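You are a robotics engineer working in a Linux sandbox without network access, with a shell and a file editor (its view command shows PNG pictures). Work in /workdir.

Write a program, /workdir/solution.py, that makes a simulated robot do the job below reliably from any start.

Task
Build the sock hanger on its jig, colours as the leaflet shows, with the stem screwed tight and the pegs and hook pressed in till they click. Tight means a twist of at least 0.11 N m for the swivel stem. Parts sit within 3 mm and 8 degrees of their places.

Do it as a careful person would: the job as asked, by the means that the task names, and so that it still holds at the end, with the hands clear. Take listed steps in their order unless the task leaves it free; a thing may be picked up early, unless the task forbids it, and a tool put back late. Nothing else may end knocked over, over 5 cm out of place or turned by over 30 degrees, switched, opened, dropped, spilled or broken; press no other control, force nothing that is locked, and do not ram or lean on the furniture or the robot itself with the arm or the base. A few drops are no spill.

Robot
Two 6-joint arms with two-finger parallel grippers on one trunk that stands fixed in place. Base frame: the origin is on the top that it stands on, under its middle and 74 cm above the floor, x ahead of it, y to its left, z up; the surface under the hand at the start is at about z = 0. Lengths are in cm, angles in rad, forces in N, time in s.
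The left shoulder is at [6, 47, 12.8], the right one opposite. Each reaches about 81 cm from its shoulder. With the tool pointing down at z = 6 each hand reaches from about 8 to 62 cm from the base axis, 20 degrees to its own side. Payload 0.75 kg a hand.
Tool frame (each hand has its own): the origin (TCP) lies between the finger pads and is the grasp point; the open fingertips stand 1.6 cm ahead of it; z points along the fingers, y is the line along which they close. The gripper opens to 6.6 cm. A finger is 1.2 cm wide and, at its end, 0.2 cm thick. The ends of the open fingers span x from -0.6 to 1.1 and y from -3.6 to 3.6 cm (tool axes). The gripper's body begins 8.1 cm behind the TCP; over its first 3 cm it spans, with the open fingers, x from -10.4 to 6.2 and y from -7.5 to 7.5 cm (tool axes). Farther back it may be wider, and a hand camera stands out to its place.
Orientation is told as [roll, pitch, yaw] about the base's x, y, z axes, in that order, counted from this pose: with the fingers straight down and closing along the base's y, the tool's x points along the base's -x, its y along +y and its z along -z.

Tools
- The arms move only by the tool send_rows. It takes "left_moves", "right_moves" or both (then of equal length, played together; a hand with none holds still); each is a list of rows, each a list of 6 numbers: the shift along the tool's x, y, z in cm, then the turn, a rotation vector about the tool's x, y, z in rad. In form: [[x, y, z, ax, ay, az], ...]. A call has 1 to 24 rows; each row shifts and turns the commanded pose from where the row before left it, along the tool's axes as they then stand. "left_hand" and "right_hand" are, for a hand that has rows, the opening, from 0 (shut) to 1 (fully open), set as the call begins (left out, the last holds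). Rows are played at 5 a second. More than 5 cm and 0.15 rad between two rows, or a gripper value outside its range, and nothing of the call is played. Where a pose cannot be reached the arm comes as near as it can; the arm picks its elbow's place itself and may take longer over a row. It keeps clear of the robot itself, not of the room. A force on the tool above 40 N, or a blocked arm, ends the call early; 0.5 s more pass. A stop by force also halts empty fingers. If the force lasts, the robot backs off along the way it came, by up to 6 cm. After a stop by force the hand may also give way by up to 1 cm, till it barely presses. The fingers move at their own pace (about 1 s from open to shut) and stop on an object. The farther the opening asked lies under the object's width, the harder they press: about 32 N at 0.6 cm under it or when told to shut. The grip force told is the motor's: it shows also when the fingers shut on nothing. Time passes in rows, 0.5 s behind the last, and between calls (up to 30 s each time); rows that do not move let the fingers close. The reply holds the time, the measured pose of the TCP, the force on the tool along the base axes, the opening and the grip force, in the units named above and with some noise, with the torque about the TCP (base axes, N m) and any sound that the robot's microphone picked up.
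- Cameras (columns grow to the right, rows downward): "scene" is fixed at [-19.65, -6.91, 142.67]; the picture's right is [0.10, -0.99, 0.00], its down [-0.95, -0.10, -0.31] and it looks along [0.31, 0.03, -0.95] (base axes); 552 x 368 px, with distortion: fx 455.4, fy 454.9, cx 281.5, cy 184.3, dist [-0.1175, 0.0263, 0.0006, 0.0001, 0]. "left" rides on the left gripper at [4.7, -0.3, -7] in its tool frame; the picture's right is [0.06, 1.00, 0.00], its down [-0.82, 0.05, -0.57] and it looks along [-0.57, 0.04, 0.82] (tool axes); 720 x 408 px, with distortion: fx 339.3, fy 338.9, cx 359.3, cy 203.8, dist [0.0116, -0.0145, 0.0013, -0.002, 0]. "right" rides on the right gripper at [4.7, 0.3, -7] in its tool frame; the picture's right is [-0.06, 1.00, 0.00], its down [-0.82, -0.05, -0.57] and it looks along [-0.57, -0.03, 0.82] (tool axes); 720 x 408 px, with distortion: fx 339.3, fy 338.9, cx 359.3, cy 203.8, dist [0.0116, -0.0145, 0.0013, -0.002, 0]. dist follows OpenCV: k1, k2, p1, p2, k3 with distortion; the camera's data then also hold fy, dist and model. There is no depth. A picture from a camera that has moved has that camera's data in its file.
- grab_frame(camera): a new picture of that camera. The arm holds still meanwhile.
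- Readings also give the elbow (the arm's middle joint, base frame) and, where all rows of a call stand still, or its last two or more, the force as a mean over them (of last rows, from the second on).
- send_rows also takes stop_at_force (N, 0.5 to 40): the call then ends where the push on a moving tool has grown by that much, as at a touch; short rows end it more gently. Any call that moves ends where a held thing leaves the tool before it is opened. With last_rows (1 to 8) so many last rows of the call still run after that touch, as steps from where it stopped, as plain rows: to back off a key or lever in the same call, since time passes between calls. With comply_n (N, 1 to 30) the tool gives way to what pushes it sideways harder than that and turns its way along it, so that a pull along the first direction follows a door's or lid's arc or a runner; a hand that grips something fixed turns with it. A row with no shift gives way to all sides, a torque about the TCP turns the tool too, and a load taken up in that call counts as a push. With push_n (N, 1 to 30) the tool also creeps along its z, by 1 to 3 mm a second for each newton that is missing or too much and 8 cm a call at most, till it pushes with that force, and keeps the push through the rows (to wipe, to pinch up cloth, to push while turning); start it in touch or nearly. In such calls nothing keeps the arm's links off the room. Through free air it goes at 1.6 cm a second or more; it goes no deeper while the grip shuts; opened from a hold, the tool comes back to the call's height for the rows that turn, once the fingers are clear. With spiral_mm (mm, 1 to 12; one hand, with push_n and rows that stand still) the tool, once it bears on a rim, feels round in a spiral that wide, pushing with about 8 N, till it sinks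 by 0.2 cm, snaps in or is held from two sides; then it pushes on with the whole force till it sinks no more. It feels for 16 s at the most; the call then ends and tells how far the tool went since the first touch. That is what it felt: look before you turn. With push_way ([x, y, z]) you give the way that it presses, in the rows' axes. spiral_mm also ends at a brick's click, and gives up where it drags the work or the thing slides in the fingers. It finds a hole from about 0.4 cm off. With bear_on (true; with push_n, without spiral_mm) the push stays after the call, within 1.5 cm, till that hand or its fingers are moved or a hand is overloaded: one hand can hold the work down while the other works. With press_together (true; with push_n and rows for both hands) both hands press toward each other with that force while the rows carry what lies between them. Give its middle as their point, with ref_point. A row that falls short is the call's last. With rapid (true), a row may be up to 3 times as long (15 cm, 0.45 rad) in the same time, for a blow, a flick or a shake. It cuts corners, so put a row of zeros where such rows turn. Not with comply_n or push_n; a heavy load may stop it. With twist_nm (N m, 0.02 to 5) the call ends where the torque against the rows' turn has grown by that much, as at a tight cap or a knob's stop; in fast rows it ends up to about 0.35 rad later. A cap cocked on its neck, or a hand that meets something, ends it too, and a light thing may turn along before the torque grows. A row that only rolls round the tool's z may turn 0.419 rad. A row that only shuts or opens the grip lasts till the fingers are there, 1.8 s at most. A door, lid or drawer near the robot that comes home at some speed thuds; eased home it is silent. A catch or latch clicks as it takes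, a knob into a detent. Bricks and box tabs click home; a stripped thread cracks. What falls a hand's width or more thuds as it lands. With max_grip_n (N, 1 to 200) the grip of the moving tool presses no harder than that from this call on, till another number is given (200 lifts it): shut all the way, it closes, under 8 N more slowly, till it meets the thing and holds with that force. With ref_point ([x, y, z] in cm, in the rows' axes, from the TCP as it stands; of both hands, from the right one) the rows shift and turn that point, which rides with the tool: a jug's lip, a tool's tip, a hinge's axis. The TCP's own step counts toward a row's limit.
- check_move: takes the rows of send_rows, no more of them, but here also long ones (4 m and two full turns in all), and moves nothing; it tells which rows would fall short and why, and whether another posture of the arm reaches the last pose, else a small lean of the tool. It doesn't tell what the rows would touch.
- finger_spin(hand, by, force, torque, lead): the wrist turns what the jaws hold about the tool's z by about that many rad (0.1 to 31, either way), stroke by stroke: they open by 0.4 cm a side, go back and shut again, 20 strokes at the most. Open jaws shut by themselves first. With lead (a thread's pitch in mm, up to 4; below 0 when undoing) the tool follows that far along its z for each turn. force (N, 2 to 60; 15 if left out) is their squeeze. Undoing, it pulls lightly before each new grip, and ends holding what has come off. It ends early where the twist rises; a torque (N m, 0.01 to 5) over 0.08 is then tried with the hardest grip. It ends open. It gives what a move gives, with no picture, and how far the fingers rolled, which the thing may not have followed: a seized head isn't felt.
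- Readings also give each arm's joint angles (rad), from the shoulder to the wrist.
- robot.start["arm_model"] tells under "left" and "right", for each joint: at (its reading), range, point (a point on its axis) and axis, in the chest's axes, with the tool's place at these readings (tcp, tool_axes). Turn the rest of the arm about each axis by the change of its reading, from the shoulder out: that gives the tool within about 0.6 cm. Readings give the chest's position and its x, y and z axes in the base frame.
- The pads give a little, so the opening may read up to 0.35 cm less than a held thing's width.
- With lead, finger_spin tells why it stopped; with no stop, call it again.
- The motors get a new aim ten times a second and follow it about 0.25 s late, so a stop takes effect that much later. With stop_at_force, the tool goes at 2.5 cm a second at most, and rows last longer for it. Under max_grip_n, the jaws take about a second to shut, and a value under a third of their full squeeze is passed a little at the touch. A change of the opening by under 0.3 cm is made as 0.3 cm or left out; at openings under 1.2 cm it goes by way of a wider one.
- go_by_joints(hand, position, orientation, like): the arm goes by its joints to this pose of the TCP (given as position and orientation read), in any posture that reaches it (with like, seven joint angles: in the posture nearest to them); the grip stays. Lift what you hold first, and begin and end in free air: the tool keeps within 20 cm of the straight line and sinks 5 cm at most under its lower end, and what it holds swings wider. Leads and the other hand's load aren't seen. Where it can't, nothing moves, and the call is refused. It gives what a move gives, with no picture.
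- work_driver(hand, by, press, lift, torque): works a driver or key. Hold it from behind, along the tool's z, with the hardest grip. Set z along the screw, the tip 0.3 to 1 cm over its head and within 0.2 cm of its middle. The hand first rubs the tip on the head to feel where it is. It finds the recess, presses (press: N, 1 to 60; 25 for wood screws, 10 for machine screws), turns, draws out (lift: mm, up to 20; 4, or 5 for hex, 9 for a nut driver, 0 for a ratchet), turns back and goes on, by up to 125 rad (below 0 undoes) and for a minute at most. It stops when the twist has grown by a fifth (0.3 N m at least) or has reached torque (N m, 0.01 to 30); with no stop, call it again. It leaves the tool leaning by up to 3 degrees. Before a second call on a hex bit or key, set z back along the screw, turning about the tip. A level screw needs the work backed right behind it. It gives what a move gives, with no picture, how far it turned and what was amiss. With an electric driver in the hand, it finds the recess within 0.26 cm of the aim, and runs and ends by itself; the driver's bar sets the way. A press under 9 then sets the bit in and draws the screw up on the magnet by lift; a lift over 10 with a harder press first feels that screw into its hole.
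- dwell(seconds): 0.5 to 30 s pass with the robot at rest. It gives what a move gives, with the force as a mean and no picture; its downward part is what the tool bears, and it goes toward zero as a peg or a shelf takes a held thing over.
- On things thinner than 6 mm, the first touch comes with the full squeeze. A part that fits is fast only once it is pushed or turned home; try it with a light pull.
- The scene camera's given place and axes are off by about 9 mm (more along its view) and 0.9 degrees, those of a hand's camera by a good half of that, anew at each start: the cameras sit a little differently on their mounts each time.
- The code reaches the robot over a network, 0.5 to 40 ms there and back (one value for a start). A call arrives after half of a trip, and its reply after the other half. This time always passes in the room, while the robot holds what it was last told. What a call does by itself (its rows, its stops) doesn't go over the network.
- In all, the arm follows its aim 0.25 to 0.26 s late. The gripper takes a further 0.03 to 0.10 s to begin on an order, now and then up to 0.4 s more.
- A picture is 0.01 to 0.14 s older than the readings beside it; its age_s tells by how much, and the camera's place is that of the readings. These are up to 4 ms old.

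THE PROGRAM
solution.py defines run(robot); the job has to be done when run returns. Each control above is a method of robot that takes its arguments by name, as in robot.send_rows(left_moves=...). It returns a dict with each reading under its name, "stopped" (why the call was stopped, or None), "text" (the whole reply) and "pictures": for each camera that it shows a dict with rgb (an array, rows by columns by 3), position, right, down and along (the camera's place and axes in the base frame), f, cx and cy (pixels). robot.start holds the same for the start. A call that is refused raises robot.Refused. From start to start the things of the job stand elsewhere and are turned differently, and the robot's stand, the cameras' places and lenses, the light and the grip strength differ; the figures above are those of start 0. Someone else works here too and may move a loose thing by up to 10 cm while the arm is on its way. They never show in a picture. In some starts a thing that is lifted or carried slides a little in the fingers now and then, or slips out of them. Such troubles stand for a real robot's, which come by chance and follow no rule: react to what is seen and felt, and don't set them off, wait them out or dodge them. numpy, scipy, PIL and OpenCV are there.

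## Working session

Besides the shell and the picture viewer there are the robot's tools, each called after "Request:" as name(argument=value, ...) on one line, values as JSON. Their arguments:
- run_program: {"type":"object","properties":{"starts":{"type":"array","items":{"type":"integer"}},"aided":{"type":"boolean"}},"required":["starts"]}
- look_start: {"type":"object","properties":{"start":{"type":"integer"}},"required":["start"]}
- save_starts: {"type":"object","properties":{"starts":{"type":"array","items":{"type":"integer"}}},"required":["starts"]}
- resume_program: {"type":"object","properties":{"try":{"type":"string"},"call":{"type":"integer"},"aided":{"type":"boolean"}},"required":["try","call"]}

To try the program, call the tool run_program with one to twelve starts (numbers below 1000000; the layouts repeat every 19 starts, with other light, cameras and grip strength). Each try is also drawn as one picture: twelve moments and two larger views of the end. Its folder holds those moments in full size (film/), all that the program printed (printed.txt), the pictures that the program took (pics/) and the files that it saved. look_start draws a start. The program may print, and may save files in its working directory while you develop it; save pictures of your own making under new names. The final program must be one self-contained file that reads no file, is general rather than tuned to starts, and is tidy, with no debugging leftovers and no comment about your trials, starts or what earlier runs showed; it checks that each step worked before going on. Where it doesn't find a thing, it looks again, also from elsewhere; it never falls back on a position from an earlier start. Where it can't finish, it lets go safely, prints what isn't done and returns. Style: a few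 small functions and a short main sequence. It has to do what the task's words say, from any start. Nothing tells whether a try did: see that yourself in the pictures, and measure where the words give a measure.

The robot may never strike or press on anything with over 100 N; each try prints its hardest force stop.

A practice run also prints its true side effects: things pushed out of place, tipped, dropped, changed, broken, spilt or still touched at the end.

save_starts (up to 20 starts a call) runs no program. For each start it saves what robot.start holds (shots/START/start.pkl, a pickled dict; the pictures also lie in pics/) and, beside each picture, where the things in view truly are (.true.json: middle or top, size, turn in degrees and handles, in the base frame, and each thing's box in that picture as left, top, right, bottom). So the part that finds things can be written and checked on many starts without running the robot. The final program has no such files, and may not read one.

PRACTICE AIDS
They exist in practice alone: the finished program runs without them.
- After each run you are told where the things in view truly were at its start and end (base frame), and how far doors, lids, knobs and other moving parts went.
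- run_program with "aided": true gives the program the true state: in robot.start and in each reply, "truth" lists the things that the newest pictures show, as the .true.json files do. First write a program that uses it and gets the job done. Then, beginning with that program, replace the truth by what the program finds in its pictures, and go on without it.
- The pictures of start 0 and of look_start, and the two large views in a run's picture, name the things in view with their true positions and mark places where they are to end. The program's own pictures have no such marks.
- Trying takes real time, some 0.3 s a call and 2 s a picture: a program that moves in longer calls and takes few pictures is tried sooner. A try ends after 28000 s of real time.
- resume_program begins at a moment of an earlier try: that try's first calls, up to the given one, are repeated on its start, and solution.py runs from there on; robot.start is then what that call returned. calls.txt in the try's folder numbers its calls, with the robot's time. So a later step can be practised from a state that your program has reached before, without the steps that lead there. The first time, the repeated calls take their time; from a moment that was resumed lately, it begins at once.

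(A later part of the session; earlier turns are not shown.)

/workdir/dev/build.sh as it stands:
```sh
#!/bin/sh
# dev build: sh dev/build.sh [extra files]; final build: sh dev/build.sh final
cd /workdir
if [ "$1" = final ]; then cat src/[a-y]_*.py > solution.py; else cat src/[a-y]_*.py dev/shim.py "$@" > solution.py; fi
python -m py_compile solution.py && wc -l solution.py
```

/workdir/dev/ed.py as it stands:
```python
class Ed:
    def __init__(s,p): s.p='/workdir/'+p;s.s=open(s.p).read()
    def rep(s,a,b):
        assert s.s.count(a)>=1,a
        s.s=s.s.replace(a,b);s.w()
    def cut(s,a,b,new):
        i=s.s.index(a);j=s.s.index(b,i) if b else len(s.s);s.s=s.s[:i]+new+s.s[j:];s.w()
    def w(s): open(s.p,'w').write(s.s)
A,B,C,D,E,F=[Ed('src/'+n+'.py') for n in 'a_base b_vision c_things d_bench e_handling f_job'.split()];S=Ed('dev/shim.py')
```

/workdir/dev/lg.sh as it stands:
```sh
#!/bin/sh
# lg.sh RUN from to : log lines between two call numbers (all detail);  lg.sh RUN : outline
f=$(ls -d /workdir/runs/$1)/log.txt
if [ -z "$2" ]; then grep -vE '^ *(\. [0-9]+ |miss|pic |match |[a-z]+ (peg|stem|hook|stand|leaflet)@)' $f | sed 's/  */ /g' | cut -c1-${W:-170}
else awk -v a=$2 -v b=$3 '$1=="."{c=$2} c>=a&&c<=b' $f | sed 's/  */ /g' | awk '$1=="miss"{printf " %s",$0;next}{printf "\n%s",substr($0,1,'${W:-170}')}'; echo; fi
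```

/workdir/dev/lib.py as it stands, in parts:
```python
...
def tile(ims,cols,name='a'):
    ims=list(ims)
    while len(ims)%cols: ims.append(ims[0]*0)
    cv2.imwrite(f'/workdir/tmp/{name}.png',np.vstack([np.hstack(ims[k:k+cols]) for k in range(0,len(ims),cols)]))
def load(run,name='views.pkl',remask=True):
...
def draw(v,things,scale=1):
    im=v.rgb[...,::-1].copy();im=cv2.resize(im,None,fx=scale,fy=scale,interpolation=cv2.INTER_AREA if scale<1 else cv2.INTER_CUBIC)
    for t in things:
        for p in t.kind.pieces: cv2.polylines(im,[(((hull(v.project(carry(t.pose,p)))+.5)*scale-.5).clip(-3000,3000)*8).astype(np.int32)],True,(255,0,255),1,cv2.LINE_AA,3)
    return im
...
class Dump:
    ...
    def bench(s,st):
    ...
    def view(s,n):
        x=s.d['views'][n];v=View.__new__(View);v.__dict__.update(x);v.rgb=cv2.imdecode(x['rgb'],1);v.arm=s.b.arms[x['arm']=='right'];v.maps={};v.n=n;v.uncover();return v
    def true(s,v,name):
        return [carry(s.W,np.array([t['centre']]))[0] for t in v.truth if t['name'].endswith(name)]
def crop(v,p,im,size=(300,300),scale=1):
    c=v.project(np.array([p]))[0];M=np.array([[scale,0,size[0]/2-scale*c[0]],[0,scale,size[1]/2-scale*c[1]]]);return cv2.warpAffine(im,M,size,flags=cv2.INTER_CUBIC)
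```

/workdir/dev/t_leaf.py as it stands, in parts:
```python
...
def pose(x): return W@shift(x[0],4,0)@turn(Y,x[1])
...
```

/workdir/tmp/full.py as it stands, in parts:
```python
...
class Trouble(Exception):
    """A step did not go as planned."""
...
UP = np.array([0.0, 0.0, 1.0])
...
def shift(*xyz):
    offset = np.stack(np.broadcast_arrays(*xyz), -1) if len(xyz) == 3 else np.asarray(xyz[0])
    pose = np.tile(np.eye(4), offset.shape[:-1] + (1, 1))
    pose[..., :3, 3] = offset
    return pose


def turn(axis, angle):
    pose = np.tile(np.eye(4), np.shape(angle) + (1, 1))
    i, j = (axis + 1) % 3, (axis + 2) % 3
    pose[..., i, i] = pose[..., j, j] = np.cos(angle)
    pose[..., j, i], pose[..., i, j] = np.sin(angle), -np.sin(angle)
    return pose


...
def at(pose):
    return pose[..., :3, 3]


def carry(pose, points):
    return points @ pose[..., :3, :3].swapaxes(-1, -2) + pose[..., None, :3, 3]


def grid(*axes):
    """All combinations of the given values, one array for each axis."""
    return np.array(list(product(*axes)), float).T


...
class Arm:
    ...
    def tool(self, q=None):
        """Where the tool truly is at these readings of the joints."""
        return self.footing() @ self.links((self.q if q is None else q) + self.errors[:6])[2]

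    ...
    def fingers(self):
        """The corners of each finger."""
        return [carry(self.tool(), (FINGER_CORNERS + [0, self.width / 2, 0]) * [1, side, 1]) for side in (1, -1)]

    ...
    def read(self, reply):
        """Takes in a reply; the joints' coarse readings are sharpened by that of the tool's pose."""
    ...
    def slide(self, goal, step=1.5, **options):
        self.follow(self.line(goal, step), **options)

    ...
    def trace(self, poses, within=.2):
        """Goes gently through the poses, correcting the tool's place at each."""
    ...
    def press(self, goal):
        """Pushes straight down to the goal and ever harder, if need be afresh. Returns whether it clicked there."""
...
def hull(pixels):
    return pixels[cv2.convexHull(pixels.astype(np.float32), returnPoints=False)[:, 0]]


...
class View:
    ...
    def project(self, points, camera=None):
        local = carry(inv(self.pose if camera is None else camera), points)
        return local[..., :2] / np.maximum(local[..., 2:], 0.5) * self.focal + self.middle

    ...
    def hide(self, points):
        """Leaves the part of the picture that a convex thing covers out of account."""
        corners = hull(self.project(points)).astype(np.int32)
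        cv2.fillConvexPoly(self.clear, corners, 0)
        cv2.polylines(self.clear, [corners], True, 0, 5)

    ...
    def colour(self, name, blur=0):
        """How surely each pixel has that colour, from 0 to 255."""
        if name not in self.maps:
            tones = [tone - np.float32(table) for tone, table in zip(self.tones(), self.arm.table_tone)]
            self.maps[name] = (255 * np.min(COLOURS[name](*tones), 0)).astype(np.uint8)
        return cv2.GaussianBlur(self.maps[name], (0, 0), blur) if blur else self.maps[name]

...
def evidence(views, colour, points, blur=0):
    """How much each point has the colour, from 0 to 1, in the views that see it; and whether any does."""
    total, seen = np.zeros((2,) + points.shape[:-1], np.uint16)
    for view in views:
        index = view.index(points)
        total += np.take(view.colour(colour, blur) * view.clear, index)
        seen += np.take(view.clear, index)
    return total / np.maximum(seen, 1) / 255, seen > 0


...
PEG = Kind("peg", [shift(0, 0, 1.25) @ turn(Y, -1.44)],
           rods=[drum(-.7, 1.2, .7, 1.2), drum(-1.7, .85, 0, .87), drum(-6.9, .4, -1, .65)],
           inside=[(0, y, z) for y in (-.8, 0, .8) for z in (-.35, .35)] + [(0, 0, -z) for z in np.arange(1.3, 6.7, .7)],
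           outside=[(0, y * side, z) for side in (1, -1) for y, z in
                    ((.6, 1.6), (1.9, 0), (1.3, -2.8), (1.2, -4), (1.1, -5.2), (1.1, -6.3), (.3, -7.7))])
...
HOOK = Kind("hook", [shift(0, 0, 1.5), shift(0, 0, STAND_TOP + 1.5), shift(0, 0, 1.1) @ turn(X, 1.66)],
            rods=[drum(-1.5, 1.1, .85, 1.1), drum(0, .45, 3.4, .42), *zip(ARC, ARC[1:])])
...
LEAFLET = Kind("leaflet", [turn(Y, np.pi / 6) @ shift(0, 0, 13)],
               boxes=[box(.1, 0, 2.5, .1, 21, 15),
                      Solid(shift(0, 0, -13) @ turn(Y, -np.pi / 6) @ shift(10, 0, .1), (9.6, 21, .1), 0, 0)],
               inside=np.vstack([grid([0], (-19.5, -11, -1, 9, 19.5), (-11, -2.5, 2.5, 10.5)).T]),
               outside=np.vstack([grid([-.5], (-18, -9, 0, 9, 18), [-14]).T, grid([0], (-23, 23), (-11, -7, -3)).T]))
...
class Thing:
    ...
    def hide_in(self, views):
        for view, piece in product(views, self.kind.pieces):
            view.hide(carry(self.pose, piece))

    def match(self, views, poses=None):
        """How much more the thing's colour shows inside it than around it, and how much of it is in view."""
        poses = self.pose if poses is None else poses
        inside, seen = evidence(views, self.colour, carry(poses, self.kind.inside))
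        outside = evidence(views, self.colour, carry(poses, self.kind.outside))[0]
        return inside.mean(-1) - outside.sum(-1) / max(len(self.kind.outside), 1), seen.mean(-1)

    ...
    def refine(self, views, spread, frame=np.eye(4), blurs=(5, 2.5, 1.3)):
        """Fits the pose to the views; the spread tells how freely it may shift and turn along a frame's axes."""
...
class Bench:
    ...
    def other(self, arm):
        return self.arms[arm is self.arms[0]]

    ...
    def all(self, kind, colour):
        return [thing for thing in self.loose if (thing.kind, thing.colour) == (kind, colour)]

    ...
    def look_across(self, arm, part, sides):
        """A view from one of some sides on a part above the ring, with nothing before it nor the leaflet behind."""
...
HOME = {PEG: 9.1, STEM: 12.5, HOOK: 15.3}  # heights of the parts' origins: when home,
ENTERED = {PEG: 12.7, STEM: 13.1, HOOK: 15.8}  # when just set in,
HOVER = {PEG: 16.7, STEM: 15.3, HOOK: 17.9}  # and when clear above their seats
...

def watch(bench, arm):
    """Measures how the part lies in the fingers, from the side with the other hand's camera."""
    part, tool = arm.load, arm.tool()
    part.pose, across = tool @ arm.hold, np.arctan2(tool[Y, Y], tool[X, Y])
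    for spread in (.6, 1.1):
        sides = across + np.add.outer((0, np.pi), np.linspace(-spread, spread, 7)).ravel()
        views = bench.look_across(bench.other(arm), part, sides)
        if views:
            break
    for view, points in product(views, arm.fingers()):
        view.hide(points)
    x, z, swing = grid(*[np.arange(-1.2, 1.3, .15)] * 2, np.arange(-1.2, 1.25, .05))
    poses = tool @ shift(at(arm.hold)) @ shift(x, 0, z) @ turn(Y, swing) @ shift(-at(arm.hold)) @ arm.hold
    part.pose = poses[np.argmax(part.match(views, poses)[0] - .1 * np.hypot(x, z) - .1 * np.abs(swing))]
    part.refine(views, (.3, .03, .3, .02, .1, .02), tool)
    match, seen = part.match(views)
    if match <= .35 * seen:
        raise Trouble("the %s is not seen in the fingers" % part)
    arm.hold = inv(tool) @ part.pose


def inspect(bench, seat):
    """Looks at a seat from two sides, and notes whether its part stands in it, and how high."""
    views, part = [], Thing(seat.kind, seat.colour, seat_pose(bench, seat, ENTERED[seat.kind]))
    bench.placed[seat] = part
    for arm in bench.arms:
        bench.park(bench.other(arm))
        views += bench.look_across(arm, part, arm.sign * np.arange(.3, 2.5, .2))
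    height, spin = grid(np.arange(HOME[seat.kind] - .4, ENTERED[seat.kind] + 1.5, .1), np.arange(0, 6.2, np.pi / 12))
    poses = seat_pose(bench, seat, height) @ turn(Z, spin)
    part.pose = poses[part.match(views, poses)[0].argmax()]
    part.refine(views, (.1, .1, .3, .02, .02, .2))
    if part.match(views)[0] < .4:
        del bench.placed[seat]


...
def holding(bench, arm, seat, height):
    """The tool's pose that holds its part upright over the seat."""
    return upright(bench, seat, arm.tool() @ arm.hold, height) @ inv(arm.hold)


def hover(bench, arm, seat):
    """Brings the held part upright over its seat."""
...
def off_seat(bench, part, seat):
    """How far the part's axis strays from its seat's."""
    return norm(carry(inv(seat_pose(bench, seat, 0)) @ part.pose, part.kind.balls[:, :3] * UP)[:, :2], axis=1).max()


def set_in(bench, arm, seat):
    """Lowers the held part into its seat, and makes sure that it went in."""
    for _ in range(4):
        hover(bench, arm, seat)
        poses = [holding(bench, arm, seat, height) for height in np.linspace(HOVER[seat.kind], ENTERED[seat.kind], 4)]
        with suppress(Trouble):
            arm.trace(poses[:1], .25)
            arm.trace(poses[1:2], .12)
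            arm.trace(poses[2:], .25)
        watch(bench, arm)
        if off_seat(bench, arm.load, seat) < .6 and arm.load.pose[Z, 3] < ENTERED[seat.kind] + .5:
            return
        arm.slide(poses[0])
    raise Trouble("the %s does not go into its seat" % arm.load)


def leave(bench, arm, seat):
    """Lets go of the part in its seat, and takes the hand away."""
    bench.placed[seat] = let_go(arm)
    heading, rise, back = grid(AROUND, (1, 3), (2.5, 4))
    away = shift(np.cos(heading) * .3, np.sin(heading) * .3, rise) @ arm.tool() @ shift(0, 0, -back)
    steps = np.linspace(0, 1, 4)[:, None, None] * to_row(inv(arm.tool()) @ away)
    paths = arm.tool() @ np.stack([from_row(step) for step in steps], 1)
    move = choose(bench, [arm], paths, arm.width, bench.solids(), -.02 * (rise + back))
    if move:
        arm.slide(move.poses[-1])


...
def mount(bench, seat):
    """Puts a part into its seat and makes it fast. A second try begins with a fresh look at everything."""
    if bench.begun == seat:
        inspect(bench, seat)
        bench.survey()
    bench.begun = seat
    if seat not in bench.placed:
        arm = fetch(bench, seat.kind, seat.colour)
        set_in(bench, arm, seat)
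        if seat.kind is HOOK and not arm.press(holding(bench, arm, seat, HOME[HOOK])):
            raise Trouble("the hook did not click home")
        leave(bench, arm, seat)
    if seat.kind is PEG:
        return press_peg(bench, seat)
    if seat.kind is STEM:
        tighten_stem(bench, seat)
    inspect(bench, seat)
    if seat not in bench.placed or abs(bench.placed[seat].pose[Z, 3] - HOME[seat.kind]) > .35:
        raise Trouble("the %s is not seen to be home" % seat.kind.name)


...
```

```bash
cd /workdir; export OMP_NUM_THREADS=1; cat > dev/t_w2.py <<'E'
exec(open('dev/lib.py').read())
# t_w2.py run:view ... : shows watch pictures with the nominal hold and the hidden zones
ims=[]
for a in sys.argv[1:]:
    r,n=a.split(':');n=int(n);d=Dump(r);v=d.view(n)
    ev=[k for k,e in enumerate(d.ev) if e['view']<=n][-1];b=d.bench(ev);arm=[x for x in b.arms if x.load][0]
    arm.load.pose=arm.tool()@arm.hold
    im=draw(v,[arm.load])
    for p in arm.fingers(): cv2.polylines(im,[hull(v.project(p)).astype(np.int32)],True,(0,255,0))
    ims.append(crop(v,at(arm.load.pose)-2*UP,im,(440,360),1.6))
tile(ims,3)
E
python dev/t_w2.py 028_start5:45 028_start5:69 028_start5:141 028_start10:45 028_start2:45 028_start6:219 2>&1 | tail -5; grep -A2 '> watch' runs/028_start{10,2}/log.txt | grep pic | head -20
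```

```text
Traceback (most recent call last):
  File "/workdir/dev/t_w2.py", line 6, in <module>
    ev=[k for k,e in enumerate(d.ev) if e['view']<=n][-1];b=d.bench(ev);arm=[x for x in b.arms if x.load][0]
                                                                            ~~~~~~~~~~~~~~~~~~~~~~~~~~~~~^^^
IndexError: list index out of range
runs/028_start10/log.txt-    pic 45 right call 115 [ 34.85 -16.39  22.68]
runs/028_start10/log.txt-    pic 69 right call 189 [ 32.53 -16.36  22.91]
runs/028_start10/log.txt-    pic 93 right call 262 [ 42.2  -14.58  22.99]
runs/028_start10/log.txt-    pic 117 right call 335 [ 25.1  -14.06  23.14]
runs/028_start10/log.txt-    pic 141 right call 410 [ 48.38 -10.34  22.8 ]
runs/028_start2/log.txt-    pic 89 right call 242 [46.74 -9.14 23.29]
runs/028_start2/log.txt-    pic 113 right call 319 [ 51.32 -12.08  25.35]
runs/028_start2/log.txt-    pic 137 right call 401 [ 40.21 -11.21  23.47]
runs/028_start2/log.txt-    pic 161 right call 482 [ 37.63 -10.81  22.73]
```

```bash
cd /workdir; export OMP_NUM_THREADS=1; python dev/t_w2.py 028_start5:45 028_start5:69 028_start5:141 028_start10:45 028_start2:89 028_start6:219 2>&1 | tail -5
```

```text
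(no output)
```

View /workdir/tmp/a.png

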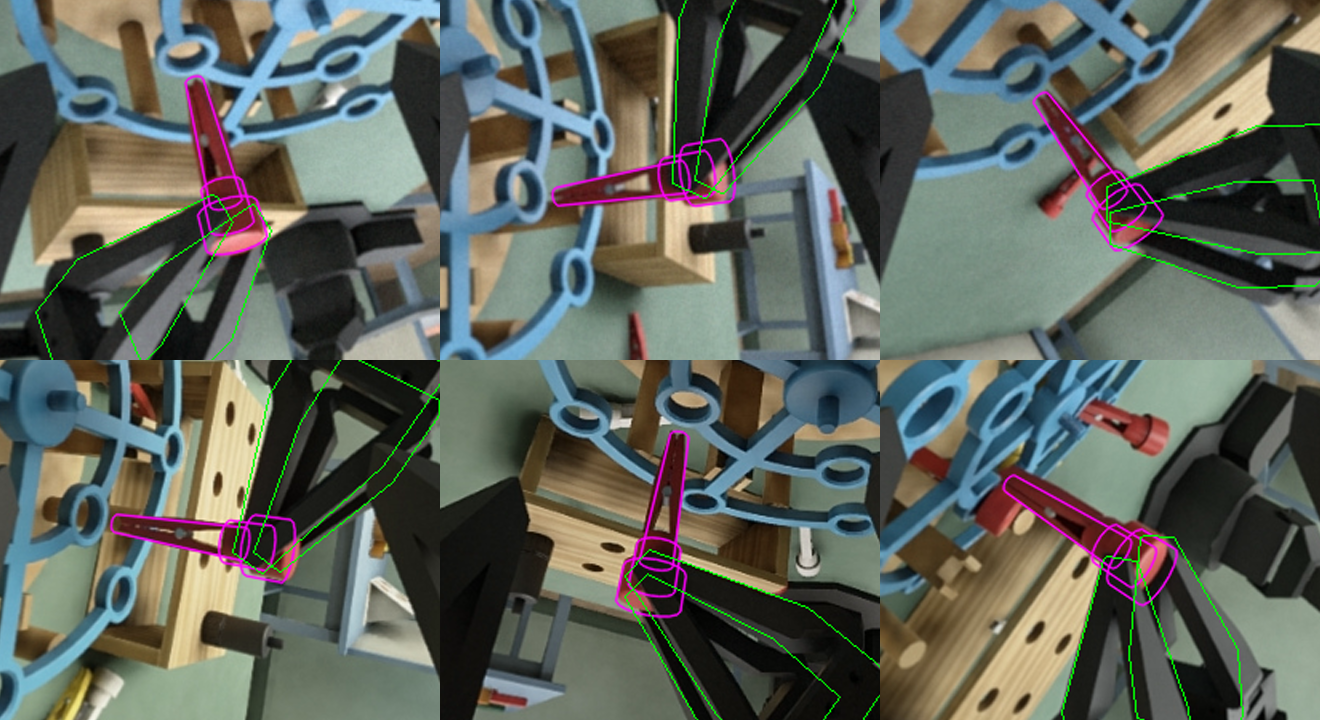

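```bash
cd /workdir; export OMP_NUM_THREADS=1; cat > dev/t_w2.py <<'E'
exec(open('dev/lib.py').read())
# t_w2.py run:view ... : shows watch pictures with the nominal hold and the hidden zones
ims=[];maps=[]
for a in sys.argv[1:]:
    r,n=a.split(':');n=int(n);d=Dump(r);v=d.view(n)
    ev=[k for k,e in enumerate(d.ev) if e['view']<=n][-1];b=d.bench(ev);arm=[x for x in b.arms if x.load][0]
    p=arm.load;p.pose=arm.tool()@arm.hold
    im=draw(v,[p])
    for f in arm.fingers(): v.hide(f)
    print(a,p.match([v]),v.arm.table_tone,evidence([v],p.colour,carry(p.pose,PEG.inside))[0])
    m=cv2.cvtColor(v.colour(p.colour if p.colour!='white' else 'shaded white'),cv2.COLOR_GRAY2BGR);m[v.clear==0,1]=90
    ims.append(crop(v,at(p.pose)-2*UP,im,(330,300),1.3));maps.append(crop(v,at(p.pose)-2*UP,m,(330,300),1.3))
tile(ims+maps,len(ims))
E
python dev/t_w2.py 028_start5:45 028_start5:69 028_start10:45 028_start2:89  2>&1 | tail -5
```

```text
028_start5:45 (np.float64(0.24817927170868342), np.float64(0.5714285714285714)) [-0.21 -0.12  4.74] [0.   0.   0.   0.   0.   0.   1.   1.   0.84 1.   1.   1.   1.   1.  ]
028_start5:69 (np.float64(-0.10588235294117648), np.float64(0.5)) [-0.21 -0.12  4.74] [0. 0. 0. 0. 0. 0. 0. 1. 0. 0. 0. 1. 1. 1.]
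028_start10:45 (np.float64(-0.00868347338935574), np.float64(0.5)) [-0.16 -0.19  4.86] [0.   0.   0.   0.   0.   0.   0.   0.   0.   0.   0.29 0.24 1.   1.  ]
028_start2:89 (np.float64(-0.07142857142857145), np.float64(0.5)) [-0.17 -0.18  4.72] [0. 0. 0. 0. 0. 0. 0. 1. 0. 0. 0. 1. 1. 1.]
```

View /workdir/tmp/a.png

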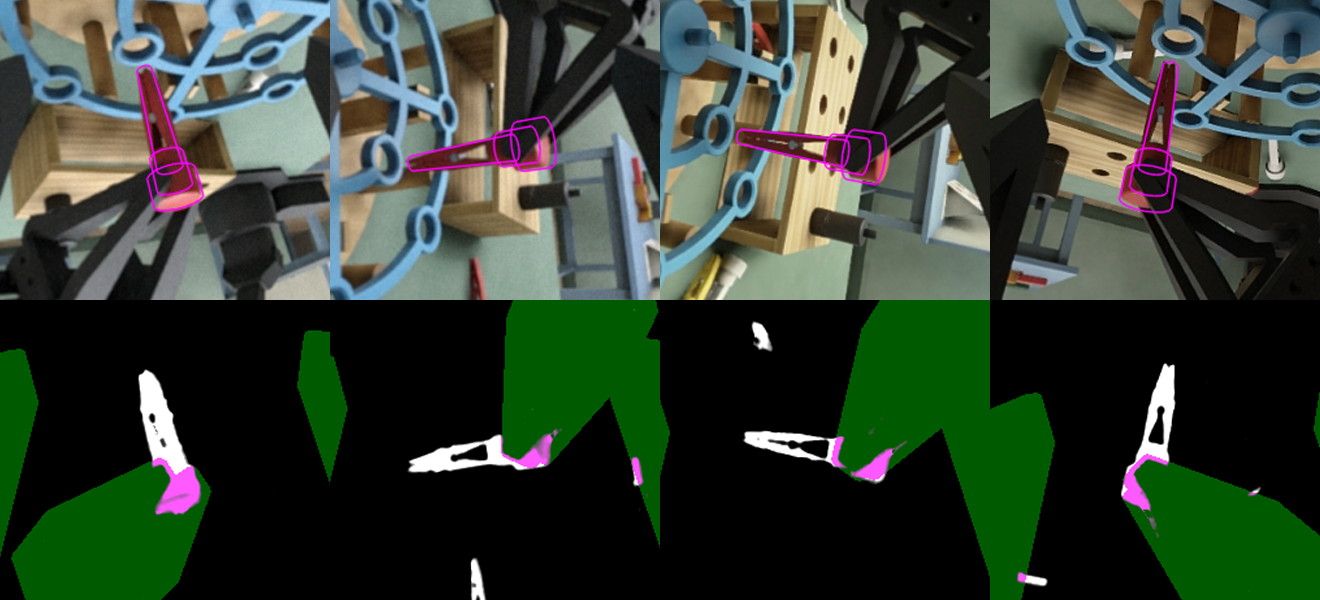

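```bash
cd /workdir; sh dev/lg.sh 028_start6 | head -120 | grep -vE 'plan_pick|check|find_things' | cut -c1-190
```

```text
> calibrate call 0 ev 0
> survey call 53 ev 1
< survey 
> read_leaflet call 97 ev 3
< read_leaflet [red peg(4.2,4.2) red peg(-4.2,4.2) red peg(-4.2,-4.2) red peg(4.2,-4.2) white peg(11.5,0.0)] cpu 0.3
> mount red peg(4.2,4.2) call 99 ev 4
 > fetch peg red call 99 ev 5
 > take Move(right room 0.79 score 0.81 w3.3 to [ 20.68 -15. 2.38] z[ 0.04 -0.21 -0.98] q[ 1.26 0.22 1.66 -0.17 1.44 -0.5 ] red peg@[ 20.76 -15.45 1.25][-0.17 0.98 0.13])
 > plan_lift right call 107 ev 10
 < plan_lift arr [-1.77 1.77 10. ] cpu 0.3
 < fetch right cpu 0.9
 > set_in right red peg(4.2,4.2) call 110 ev 11
 > hover right red peg(4.2,4.2) call 110 ev 12
 > watch right call 112 ev 13
 < watch red peg@[35.32 4.32 16.89][0.01 0.06 1. ] hold [-0.06 0.01 1.18] [-0.95 -0.03 -0.3 ] TRUE-EST [-0.02 0.14 -0.2 ] tilt 3/3 cpu 0.3
 > watch right call 120 ev 14
 < watch red peg@[35.47 4.23 12.65][0. 0.03 1. ] hold [0.12 0.01 1.22] [-0.96 -0.05 -0.27] TRUE-EST [0.01 0.15 0.05] tilt 1/2 cpu 0.3
 > leave right red peg(4.2,4.2) call 122 ev 15
 > press_peg red peg(4.2,4.2) call 124 ev 16
 > press left arr call 130 ev 17
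 < press True cpu 0.0
> mount red peg(-4.2,4.2) call 135 ev 18
 > fetch peg red call 135 ev 19
 > take Move(left room 0.61 score 0.78 w3.3 to [36.27 35.07 2.04] z[ 0.32 0.01 -0.95] q[ 0.53 -0.29 2.3 -0.22 0.9 -2.38] red peg@[36.74 35.09 1.25][-0.99 -0.04 0.13]) cal
 > plan_lift left call 143 ev 24
 < plan_lift arr [ 0. 0. 10.] cpu 0.1
 < fetch left cpu 0.5
 > set_in left red peg(-4.2,4.2) call 146 ev 25
 > hover left red peg(-4.2,4.2) call 146 ev 26
 > watch left call 148 ev 27
 < watch red peg@[27. 4.22 16.93][0.01 0.03 1. ] hold [ 0.08 -0. 0.95] [-0.89 -0. -0.46] TRUE-EST [ 0. 0.13 -0.43] tilt 1/2 cpu 0.3
 > watch left call 156 ev 28
 !! watch Trouble('the red peg is not seen in the fingers')
 !! set_in Trouble('the red peg is not seen in the fingers')
!! mount Trouble('the red peg is not seen in the fingers')
> clear_hands call 158 ev 29
 > lay_down left call 159 ev 30
 !! lay_down Stopped('stopped in row 9 (left hand): the held thing left the tool; the commanded pose is now the measured one')
!! clear_hands Stopped('stopped in row 9 (left hand): the held thing left the tool; the commanded pose is now the measured one')
> clear_hands call 161 ev 31
> mount red peg(-4.2,4.2) call 164 ev 32
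 > inspect red peg(-4.2,4.2) call 164 ev 33
 < inspect EMPTY cpu 0.7
 > survey call 169 ev 34
 < survey 
 > fetch peg red call 277 ev 38
 > take Move(left room 0.80 score 0.68 w3.3 to [17.37 33.81 2.36] z[-0.22 -0.16 -0.96] q[ 0.43 -0.46 2.41 0.26 1.36 1.75] red peg@[17.07 33.43 1.25][0.28 0.95 0.13]) call
 > plan_lift left call 287 ev 43
 < plan_lift arr [ 0.71 -0.71 10. ] cpu 0.1
 < fetch left cpu 0.9
 > set_in left red peg(-4.2,4.2) call 290 ev 44
 > hover left red peg(-4.2,4.2) call 290 ev 45
 > watch left call 292 ev 46
 < watch red peg@[26.75 4.51 16.93][-0.03 0. 1. ] hold [0.15 0.25 0.92] [-0.93 -0. -0.36] TRUE-EST [ 0.14 -0.35 -0.03] tilt 1/2 cpu 0.3
 > watch left call 300 ev 47
 !! watch Trouble('the red peg is not seen in the fingers')
 !! set_in Trouble('the red peg is not seen in the fingers')
!! mount Trouble('the red peg is not seen in the fingers')
> clear_hands call 302 ev 48
 > lay_down left call 303 ev 49
> mount red peg(-4.2,4.2) call 310 ev 50
 > inspect red peg(-4.2,4.2) call 310 ev 51
 < inspect EMPTY cpu 0.8
 > survey call 315 ev 52
 < survey 
 > fetch peg red call 423 ev 56
 > take Move(left room 0.41 score 0.29 w3.3 to [13.55 24.2 2.36] z[-0.23 -0.14 -0.96] q[ 0.9 -0.32 2.3 0.3 1.24 2.09] red peg@[13.2 23.85 1.25][0.38 0.92 0.13]) call 428 
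 > plan_lift left call 433 ev 61
 < plan_lift arr [ 0. 0. 10.] cpu 0.1
 < fetch left cpu 0.5
 > set_in left red peg(-4.2,4.2) call 436 ev 62
 > hover left red peg(-4.2,4.2) call 436 ev 63
 > watch left call 438 ev 64
 < watch red peg@[26.74 4.6 16.9 ][-0.05 0.04 1. ] hold [0.15 0.23 0.85] [-0.92 0.01 -0.4 ] TRUE-EST [ 0.08 -0.21 -0.1 ] tilt 1/4 cpu 0.4
 > watch left call 449 ev 65
 < watch red peg@[27.1 4.07 15.4 ][-0.01 0.08 1. ] hold [-0.11 0.23 0.77] [-0.91 0.06 -0.42] TRUE-EST [ 0.05 -0.17 -0.31] tilt 1/5 cpu 0.3
 > hover left red peg(-4.2,4.2) call 452 ev 66
 > watch left call 454 ev 67
 < watch red peg@[26.81 4.33 16.65][-0.07 0.06 1. ] hold [-0.16 0.23 0.63] [-0.86 0.08 -0.5 ] TRUE-EST [ 0.03 -0.09 -0.37] tilt 3/5 cpu 0.3
 > watch left call 465 ev 68
 < watch red peg@[27.21 4.13 15.22][ 0.01 -0.07 1. ] hold [-0.02 0.24 0.73] [-0.9 0.02 -0.44] TRUE-EST [-0.01 -0.28 -0.23] tilt 7/4 cpu 0.3
 > hover left red peg(-4.2,4.2) call 468 ev 69
```

```bash
cd /workdir; export OMP_NUM_THREADS=1; python - <<'E'
exec(open('dev/ed.py').read())
D.rep('''        for view in views:
            view.colour("shaded white")
            view.maps["white"] = view.maps["shaded white"]
''','''        for view in views:  # the gap between a peg's legs is filled in
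            shade = view.colour(part.colour.replace("white", "shaded white"))
            view.maps[part.colour] = cv2.morphologyEx(shade, cv2.MORPH_CLOSE, np.ones((9, 9)))
''')
F.cut('def watch','def inspect','''def watch(bench, arm):
    """Measures how the part lies in the fingers, from the side with the other hand's camera."""
    part, tool = arm.load, arm.tool()
    part.pose, across = tool @ arm.hold, np.arctan2(tool[Y, Y], tool[X, Y])
    for spread in (.6, 1.1):
        sides = across + np.add.outer((0, np.pi), np.linspace(-spread, spread, 7)).ravel()
        views = bench.look_across(bench.other(arm), part, sides)
        if views:
            return measure_hold(arm, views[0])
    raise Trouble("the %s cannot be looked at" % part)


def measure_hold(arm, view):
    """Between flat pads a part can only slide and swing."""
    part, tool = arm.load, arm.tool()
    for points in arm.fingers():
        view.hide(points)
    if part.kind is not HOOK:
        camera = inv(part.pose) @ view.pose
        arm.hold = arm.hold @ turn(Z, np.arctan2(camera[Y, 3], camera[X, 3]))
    x, z, swing = grid(*[np.arange(-1.2, 1.3, .15)] * 2, np.arange(-1.2, 1.25, .05))
    poses = tool @ shift(at(arm.hold)) @ shift(x, 0, z) @ turn(Y, swing) @ shift(-at(arm.hold)) @ arm.hold
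    part.pose = poses[np.argmax(part.match([view], poses)[0] - .1 * np.hypot(x, z) - .1 * np.abs(swing))]
    part.refine([view], (.3, 0, .3, 0, .1, 0), tool)
    match, seen = part.match([view])
    if match <= .35 * seen:
        raise Trouble("the %s is not seen in the fingers" % part)
    arm.hold = inv(tool) @ part.pose


''')
E
cat > dev/t_w3.py <<'E'
exec(open('dev/lib.py').read())
# replays measure_hold on the stored watch views
ims=[]
for r in sys.argv[1:]:
    d=Dump(r)
    for ev,e in enumerate(d.ev):
        if e['name']!='watch' or e['view']>=len(d.d['views']): continue
        b=d.bench(ev);arm=[x for x in b.arms if x.load][0];p=arm.load
        vs=[d.view(n) for n in range(e['view'],min(e['view']+2,len(d.d['views'])))];vs=[v for v in vs if v.arm.side!=arm.side][:1]
        if not vs: continue
        v=vs[0];p.pose=arm.tool()@arm.hold
        v.maps[p.colour]=cv2.morphologyEx(v.colour(p.colour.replace('white','shaded white')),cv2.MORPH_CLOSE,np.ones((9,9)))
        if p.colour=='white': b.all(LEAFLET,'white')[0].hide_in([v])
        try: measure_hold(arm,v);ok=''
        except Trouble: ok='FAIL'
        mid={'peg':-3.1,'stem':-.6,'hook':3.2}[p.kind.name];c=at(p.pose@shift(0,0,mid));T=d.true(v,p.kind.name);t=min(T,key=lambda x:norm(x-c)) if T else c*np.nan
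        tilt=[x['tilt'] for x in v.truth if x['name'].endswith(p.kind.name) and norm(carry(d.W,np.array([x['centre']]))[0]-t)<.01]
        print(r,v.n,p.colour,'z %.1f'%p.pose[2,3],'m %.2f/%.2f'%p.match([v]),'err',t-c,'tool',(t-c)@arm.tool()[:3,:3],'tilt',tilt,'%.0f'%np.degrees(np.arccos(p.pose[2,2])),at(arm.hold),arm.width,ok)
        ims.append(crop(v,at(p.pose)-2.5*UP,draw(v,[p]),(220,220),1.1))
tile(ims[:30],6)
E
python dev/t_w3.py 028_start5 028_start10 028_start2 028_start6
```

```text
028_start5 45 red z 17.3 m 0.50/0.50 err [-0.09  0.06 -0.57] tool [ 0.54 -0.11  0.19] tilt [0] 1 [-0.3  -0.    0.66] 2.24 
028_start5 69 red z 16.7 m 0.44/0.50 err [-0.02  0.21 -0.23] tool [0.18 0.21 0.14] tilt [1] 2 [ 0.3  -0.    0.87] 2.24 
028_start5 93 red z 16.8 m 0.50/0.50 err [-0.06  0.06 -0.28] tool [0.25 0.08 0.13] tilt [0] 1 [0.27 0.   0.75] 2.21 
028_start5 117 red z 17.2 m 0.47/0.50 err [-0.04 -0.01 -0.21] tool [ 0.2  -0.02  0.08] tilt [1] 1 [ 0.12 -0.    0.72] 2.24 
028_start5 141 red z 17.1 m 0.36/0.43 err [ 0.05  0.05 -0.47] tool [0.38 0.07 0.28] tilt [0] 0 [ 0.02 -0.    0.59] 2.24 
028_start10 45 red z 17.2 m 0.41/0.50 err [-0.05  0.13 -0.17] tool [0.18 0.13 0.03] tilt [1] 1 [-0.    0.    0.67] 2.25 
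028_start10 69 red z 17.1 m 0.48/0.50 err [ 0.07  0.24 -0.35] tool [0.32 0.25 0.14] tilt [1] 2 [-0.    0.    0.73] 2.25 
028_start10 93 red z 17.0 m 0.40/0.50 err [-0.08  0.26 -0.39] tool [0.35 0.27 0.18] tilt [1] 2 [0.06 0.   0.78] 2.25 
028_start10 117 red z 17.0 m 0.43/0.50 err [ 0.13  0.13 -0.41] tool [0.36 0.19 0.19] tilt [1] 1 [0.05 0.   0.7 ] 2.25 
028_start10 141 red z 17.1 m 0.31/0.50 err [-0.01 -0.   -0.28] tool [0.26 0.01 0.11] tilt [0] 1 [0.05 0.   0.83] 2.22 
028_start2 65 red z 16.7 m 0.50/0.50 err [-0.02  0.11 -0.16] tool [0.13 0.1  0.11] tilt [1] 1 [0.22 0.   0.9 ] 2.22 
028_start2 89 red z 16.7 m 0.44/0.50 err [ 0.    0.21 -0.08] tool [0.02 0.2  0.1 ] tilt [1] 1 [0.2  0.   0.87] 2.22 
028_start2 113 red z 16.6 m 0.50/0.50 err [-0.04  0.07  0.  ] tool [-0.02  0.08  0.02] tilt [1] 2 [0.13 0.   0.98] 2.22 
028_start2 137 red z 17.0 m 0.44/0.50 err [ 0.06  0.22 -0.2 ] tool [0.13 0.22 0.15] tilt [1] 1 [0.25 0.   0.86] 2.22 
028_start2 161 red z 16.7 m 0.50/0.50 err [ 0.04 -0.04 -0.17] tool [ 0.11 -0.02  0.14] tilt [1] 1 [0.2  0.   0.85] 2.22 
028_start6 45 red z 17.0 m 0.57/0.57 err [-0.07  0.02 -0.31] tool [0.28 0.05 0.15] tilt [3] 1 [-0.18  0.    1.16] 2.23 
028_start6 46 red z 12.7 m 0.50/0.57 err [-0.02  0.1   0.02] tool [-0.04 -0.04  0.09] tilt [1] 1 [0.09 0.01 1.22] 2.23 
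028_start6 48 red z 16.9 m 0.57/0.57 err [ 0.    0.12 -0.45] tool [ 0.45 -0.04  0.09] tilt [1] 2 [ 0.07 -0.    0.94] 2.23 
028_start6 49 red z 12.9 m 0.43/0.57 err [-0.01 -0.05 -0.32] tool [0.26 0.01 0.19] tilt [1] 1 [ 0.05 -0.    0.93] 2.23 
028_start6 103 red z 17.1 m 0.57/0.57 err [ 0.02 -0.06 -0.2 ] tool [ 0.17 -0.05  0.1 ] tilt [1] 2 [-0.05  0.    1.01] 2.23 
028_start6 104 red z 12.2 m 0.26/0.71 err [-0.66 -0.12  0.53] tool [-0.26 -0.24 -0.77] tilt [1] 6 [0.37 0.25 1.69] 2.23 
028_start6 158 red z 17.0 m 0.56/0.57 err [ 0.07  0.02 -0.23] tool [0.2  0.06 0.12] tilt [1] 4 [-0.01 -0.    0.92] 2.23 
028_start6 159 red z 15.3 m 0.50/0.57 err [ 0.07 -0.36 -0.18] tool [ 0.08 -0.27  0.29] tilt [1] 2 [0.02 0.23 0.78] 2.23 
028_start6 160 red z 16.6 m 0.49/0.50 err [ 0.04 -0.17 -0.28] tool [ 0.2  -0.14  0.22] tilt [3] 5 [-0.07  0.23  0.64] 2.23 
028_start6 161 red z 15.5 m 0.36/0.50 err [-0.03 -0.03 -0.54] tool [ 0.48 -0.08  0.25] tilt [7] 0 [-0.3   0.23  0.57] 2.23 
028_start6 162 red z 16.5 m 0.43/0.50 err [ 0.03 -0.26 -0.14] tool [ 0.05 -0.21  0.2 ] tilt [2] 3 [0.08 0.24 0.69] 2.23 
028_start6 163 red z 15.5 m 0.36/0.50 err [-0.04 -0.07 -0.52] tool [ 0.46 -0.1   0.25] tilt [7] 1 [-0.25  0.24  0.63] 2.23 
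028_start6 164 red z 16.5 m 0.43/0.50 err [ 0.02 -0.26 -0.16] tool [ 0.08 -0.22  0.2 ] tilt [2] 2 [0.01 0.24 0.68] 2.23 
028_start6 165 red z 15.4 m 0.36/0.50 err [-0.01 -0.26 -0.28] tool [ 0.2  -0.24  0.23] tilt [5] 1 [-0.11  0.24  0.67] 2.23 
028_start6 219 red z 16.7 m 0.50/0.57 err [ 0.04 -0.   -0.28] tool [0.26 0.03 0.1 ] tilt [1] 1 [0.2  0.   1.06] 2.23 
```

```bash
cd /workdir; export OMP_NUM_THREADS=1; python - <<'E'
exec(open('dev/ed.py').read())
F.cut('def set_in','def leave','''def set_in(bench, arm, seat):
    """Lowers the held part into its seat and makes sure that it went in; the hook is pressed home at once."""
    for _ in range(4):
        hover(bench, arm, seat)
        poses = [holding(bench, arm, seat, height) for height in np.linspace(HOVER[seat.kind], ENTERED[seat.kind], 4)]
        with suppress(Trouble):
            arm.trace(poses[:1], .25)
            arm.trace(poses[1:2], .12)
            arm.trace(poses[2:], .25)
        with suppress(Trouble):
            watch(bench, arm)
            if off_seat(bench, arm.load, seat) < .6 and arm.load.pose[Z, 3] < ENTERED[seat.kind] + .6:
                if seat.kind is not HOOK or arm.press(holding(bench, arm, seat, HOME[HOOK])):
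                    return
        arm.slide(poses[0], .6)
    raise Trouble("the %s does not go into its seat" % arm.load)


''')
F.rep('''        if seat.kind is HOOK and not arm.press(holding(bench, arm, seat, HOME[HOOK])):
            raise Trouble("the hook did not click home")
''','')
E
sh dev/build.sh
```

```text
1414 solution.py
```

Request:
run_program(starts=[5,10,2,6], aided=true)

```text
start 5: the program ran to its end; ended at 2463 s after 1599 calls; force stops 1, the hardest at 40 N; side effects: none; picture: runs/029_start5/film.png
truly, at the start (base frame, cm): hanging peg middle [27.1, 33.8, 0.9], turned -122.0 degrees; hanging peg middle [28.1, -40.9, 0.9], turned -28.0 degrees; hanging peg middle [22.1, 13.0, 0.8], turned 90.0 degrees; hanging peg middle [21.7, -41.3, 0.8], turned 70.0 degrees; hanging peg middle [44.2, -21.9, 0.8], turned -164.0 degrees; hanging peg middle [20.5, 30.8, 0.8], turned 47.0 degrees; hanging peg middle [15.3, -30.8, 0.8], turned 129.0 degrees; hanging peg middle [19.8, 35.9, 0.8], turned 29.0 degrees; hanging peg middle [16.9, 14.2, 0.8], turned 89.0 degrees; hanging peg middle [17.6, -22.8, 0.8], turned 138.0 degrees; hanging peg middle [51.1, 24.8, 0.8], turned 172.0 degrees; hanging peg middle [48.5, -36.0, 0.8], turned 70.0 degrees; swivel stem middle [41.4, 23.2, 10.5], turned -102.0 degrees; swivel hook middle [42.8, -32.0, 12.1], turned -90.0 degrees; hanger ring middle [36.0, -5.0, 8.9], turned -90.0 degrees; peg stand middle [34.5, -32.0, 4.3], turned -90.0 degrees
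truly, at the end (base frame, cm): hanging peg middle [36.0, -16.5, 6.0], turned 34.0 degrees; hanging peg middle [35.9, 6.4, 6.0], turned 169.0 degrees; hanging peg middle [47.5, -4.7, 6.1], turned 174.0 degrees; hanging peg middle [24.5, -5.0, 6.0], turned -85.0 degrees; hanging peg middle [44.1, 3.1, 6.0], turned 179.0 degrees; hanging peg middle [20.4, 30.8, 0.8], turned 49.0 degrees; hanging peg middle [15.3, -30.8, 0.8], turned 129.0 degrees; hanging peg middle [16.0, 38.2, 0.9], turned 136.0 degrees; hanging peg middle [40.3, -0.7, 6.1], turned 78.0 degrees; hanging peg middle [31.7, -0.8, 6.0], turned -172.0 degrees; hanging peg middle [31.7, -9.2, 6.0], turned 170.0 degrees; hanging peg middle [40.2, -9.2, 6.0], turned 35.0 degrees; swivel stem middle [41.4, 23.2, 10.5], turned -102.0 degrees; swivel hook middle [42.5, -31.5, 12.1], turned -89.0 degrees; peg stand middle [34.2, -31.6, 4.3], turned -89.0 degrees; peg stand middle [33.3, 24.9, 4.3], turned -102.0 degrees
Trouble: something is in the way of the left hand
Trouble: the white peg does not go into its seat
Trouble: the white peg did not click home
Trouble: the part was not found
Trouble: stopped in row 5 (left hand): the held thing left the tool; the commanded pose is now the measured one
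Trouble: something is in the way of the left hand
Trouble: something is in the way of the left hand
Trouble: something is in the way of the left hand
Trouble: the yellow peg did not click home
Trouble: stopped in row 2 (left hand): the force on the tool passed its limit at 40 N (the readings are from after the stop); the commanded pose is now the measured one
Not done (given up after 5 tries): yellow peg, yellow peg, yellow peg, yellow peg, black stem, blue hook
calls 1599 pics 394 real 2189 cpu 139

start 10: the program ran to its end; ended at 2021 s after 1281 calls; force stops 1, the hardest at 40 N; side effects: sh ring tipped; sh ring was pushed out of place; picture: runs/029_start10/film.png
truly, at the start (base frame, cm): hanging peg middle [17.6, 36.4, 0.8], turned -159.0 degrees; hanging peg middle [10.6, -32.5, 0.8], turned 169.0 degrees; hanging peg middle [50.7, 18.2, 0.8], turned -34.0 degrees; hanging peg middle [48.8, -26.8, 0.8], turned 56.0 degrees; hanging peg middle [43.5, -31.8, 0.9], turned 24.0 degrees; hanging peg middle [49.5, 15.5, 0.8], turned 126.0 degrees; hanging peg middle [12.5, -22.8, 0.8], turned -166.0 degrees; hanging peg middle [10.5, 27.5, 0.8], turned 151.0 degrees; hanging peg middle [26.3, 18.1, 1.0], turned 132.0 degrees; hanging peg middle [11.8, -27.9, 0.8], turned -105.0 degrees; hanging peg middle [32.5, 39.0, 0.8], turned -164.0 degrees; hanging peg middle [38.0, -38.0, 0.9], turned -72.0 degrees; swivel stem middle [42.9, 23.4, 10.5], turned -95.0 degrees; swivel hook middle [37.8, -27.0, 12.1], turned -90.0 degrees; hanger ring middle [31.0, 0.0, 8.9], turned -90.0 degrees; peg stand middle [29.5, -27.0, 4.3], turned -90.0 degrees
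truly, at the end (base frame, cm): hanging peg middle [23.6, -9.4, 23.3], turned -91.0 degrees; hanging peg middle [12.0, -1.6, 0.8], turned -161.0 degrees; hanging peg middle [12.3, 0.4, 16.8], turned 149.0 degrees; hanging peg middle [31.5, -9.8, 8.9], turned 62.0 degrees; hanging peg middle [43.5, -31.8, 0.9], turned 24.0 degrees; hanging peg middle [49.5, 15.5, 0.8], turned 126.0 degrees; hanging peg middle [12.5, -22.8, 0.8], turned -166.0 degrees; hanging peg middle [10.5, 27.5, 0.8], turned 151.0 degrees; hanging peg middle [25.3, -4.2, 7.8], turned -67.0 degrees; hanging peg middle [18.5, -0.1, 10.9], turned 67.0 degrees; hanging peg middle [26.2, -8.2, 15.4], turned 148.0 degrees; hanging peg middle [19.3, -4.0, 18.0], turned -32.0 degrees; swivel stem middle [44.0, 17.9, 8.7], turned -168.0 degrees; swivel hook middle [37.8, -27.0, 12.1], turned -90.0 degrees; peg stand middle [29.5, -27.0, 4.3], turned -90.0 degrees; peg stand middle [34.7, 24.0, 4.3], turned -95.0 degrees
Trouble: the white peg is not seen in the fingers
Trouble: the white peg is not seen in the fingers
Trouble: stopped in row 2 (left hand): the force on the tool passed its limit at 40 N (the readings are from after the stop); the commanded pose is now the measured one
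Trouble: the white peg does not go into its seat
Trouble: stopped in row 24 (left hand): the held thing left the tool; the commanded pose is now the measured one
Trouble: the white peg is not seen in the fingers
Trouble: something is in the way of the left hand
Trouble: the part was not found
Not done (given up after 5 tries): white peg, white peg, yellow peg, yellow peg, yellow peg, yellow peg, black stem, blue hook
calls 1281 pics 326 real 1838 cpu 130

start 2: the program ran to its end; ended at 1175 s after 781 calls; force stops 2, the hardest at 40 N; side effects: none; picture: runs/029_start2/film.png
truly, at the start (base frame, cm): hanging peg middle [19.1, 30.2, 0.8], turned -51.0 degrees; hanging peg middle [50.0, -12.6, 0.8], turned 113.0 degrees; hanging peg middle [39.7, 21.1, 0.8], turned -151.0 degrees; hanging peg middle [51.0, -2.9, 0.8], turned -136.0 degrees; hanging peg middle [17.8, -5.3, 0.8], turned 95.0 degrees; hanging peg middle [37.9, 43.5, 0.8], turned 118.0 degrees; hanging peg middle [20.3, -25.2, 0.8], turned 96.0 degrees; hanging peg middle [21.4, 43.5, 0.8], turned 102.0 degrees; hanging peg middle [18.2, 36.6, 0.8], turned -56.0 degrees; hanging peg middle [31.8, -13.4, 1.0], turned -56.0 degrees; hanging peg middle [50.8, 36.4, 0.8], turned -143.0 degrees; hanging peg middle [40.5, -12.0, 0.9], turned -39.0 degrees; swivel hook middle [42.8, -22.0, 12.1], turned -90.0 degrees; hanger ring middle [36.0, 5.0, 8.9], turned -90.0 degrees; peg stand middle [34.5, -22.0, 4.3], turned -90.0 degrees; peg stand middle [34.5, 32.0, 4.3], turned -90.0 degrees
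truly, at the end (base frame, cm): hanging peg middle [19.1, 30.2, 0.8], turned -51.0 degrees; hanging peg middle [50.0, -12.6, 0.8], turned 113.0 degrees; hanging peg middle [39.7, 21.1, 0.8], turned -151.0 degrees; hanging peg middle [51.0, -2.9, 0.8], turned -136.0 degrees; hanging peg middle [17.8, -5.3, 0.8], turned 95.0 degrees; hanging peg middle [37.9, 43.5, 0.8], turned 118.0 degrees; hanging peg middle [20.3, -25.2, 0.8], turned 96.0 degrees; hanging peg middle [21.4, 43.5, 0.8], turned 102.0 degrees; hanging peg middle [40.2, 0.7, 6.0], turned 103.0 degrees; hanging peg middle [31.7, 0.7, 6.0], turned -81.0 degrees; hanging peg middle [40.2, 9.2, 6.0], turned -162.0 degrees; hanging peg middle [31.7, 9.2, 6.1], turned 18.0 degrees; swivel stem middle [42.8, 32.0, 10.5], turned -90.0 degrees; swivel hook middle [42.8, -22.0, 12.1], turned -90.0 degrees; peg stand middle [34.5, 32.0, 4.3], turned -90.0 degrees; peg stand middle [34.5, -22.0, 4.3], turned -90.0 degrees
Trouble: something is in the way of the right hand
Trouble: stopped in row 2 (left hand): the force on the tool passed its limit at 40 N (the readings are from after the stop); the commanded pose is now the measured one
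Trouble: something is in the way of the left hand
Trouble: the red peg did not click home
Trouble: something is in the way of the right hand
Trouble: stopped in row 2 (right hand): the force on the tool passed its limit at 40 N (the readings are from after the stop); the commanded pose is now the measured one
Not done (given up after 5 tries): red peg, white peg, white peg, white peg, white peg, yellow peg, yellow peg, yellow peg, yellow peg, black stem, blue hook
calls 781 pics 190 real 1008 cpu 72

start 6: the program ran to its end; ended at 1072 s after 748 calls; force stops 1, the hardest at 41 N; side effects: none; picture: runs/029_start6/film.png
truly, at the start (base frame, cm): hanging peg middle [31.4, 31.9, 1.0], turned -11.0 degrees; hanging peg middle [39.7, -17.2, 0.9], turned 138.0 degrees; hanging peg middle [21.7, 40.5, 0.8], turned 151.0 degrees; hanging peg middle [14.8, -32.9, 0.8], turned -45.0 degrees; hanging peg middle [34.9, -16.1, 0.8], turned -137.0 degrees; hanging peg middle [18.6, 14.3, 0.8], turned -126.0 degrees; hanging peg middle [13.3, -19.8, 0.8], turned 49.0 degrees; hanging peg middle [20.7, 12.9, 0.8], turned 57.0 degrees; hanging peg middle [15.9, 30.3, 0.8], turned -106.0 degrees; hanging peg middle [21.2, -18.5, 1.0], turned -80.0 degrees; hanging peg middle [39.3, 35.3, 0.8], turned 3.0 degrees; hanging peg middle [47.2, -20.9, 0.8], turned 76.0 degrees; swivel stem middle [41.1, 25.3, 10.5], turned -81.0 degrees; swivel hook middle [39.3, -23.9, 12.1], turned -79.0 degrees; hanger ring middle [31.0, 0.0, 8.9], turned -90.0 degrees; peg stand middle [31.1, -25.5, 4.3], turned -79.0 degrees
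truly, at the end (base frame, cm): hanging peg middle [31.4, 31.9, 1.0], turned -11.0 degrees; hanging peg middle [39.7, -17.2, 0.9], turned 138.0 degrees; hanging peg middle [42.4, 0.0, 6.0], turned 81.0 degrees; hanging peg middle [14.8, -32.9, 0.8], turned -45.0 degrees; hanging peg middle [34.9, -16.1, 0.8], turned -137.0 degrees; hanging peg middle [18.6, 14.3, 0.8], turned -126.0 degrees; hanging peg middle [13.3, -19.8, 0.8], turned 49.0 degrees; hanging peg middle [20.7, 12.9, 0.8], turned 57.0 degrees; hanging peg middle [26.7, -4.3, 6.0], turned 142.0 degrees; hanging peg middle [35.2, 4.2, 6.0], turned -80.0 degrees; hanging peg middle [26.8, 4.2, 6.0], turned 78.0 degrees; hanging peg middle [35.2, -4.3, 6.0], turned 169.0 degrees; swivel stem middle [41.1, 25.3, 10.5], turned -81.0 degrees; swivel hook middle [39.3, -23.9, 12.1], turned -79.0 degrees; peg stand middle [31.1, -25.5, 4.3], turned -79.0 degrees; peg stand middle [33.0, 24.0, 4.3], turned -81.0 degrees
Trouble: stopped in row 2 (right hand): the force on the tool passed its limit at 41 N (the readings are from after the stop); the commanded pose is now the measured one
Trouble: the white peg did not click home
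Trouble: the white peg did not click home
Trouble: the white peg did not click home
Trouble: the white peg did not click home
Not done (given up after 5 tries): white peg, white peg, white peg, white peg, yellow peg, yellow peg, yellow peg, yellow peg, black stem, blue hook
calls 748 pics 150 real 980 cpu 55
```

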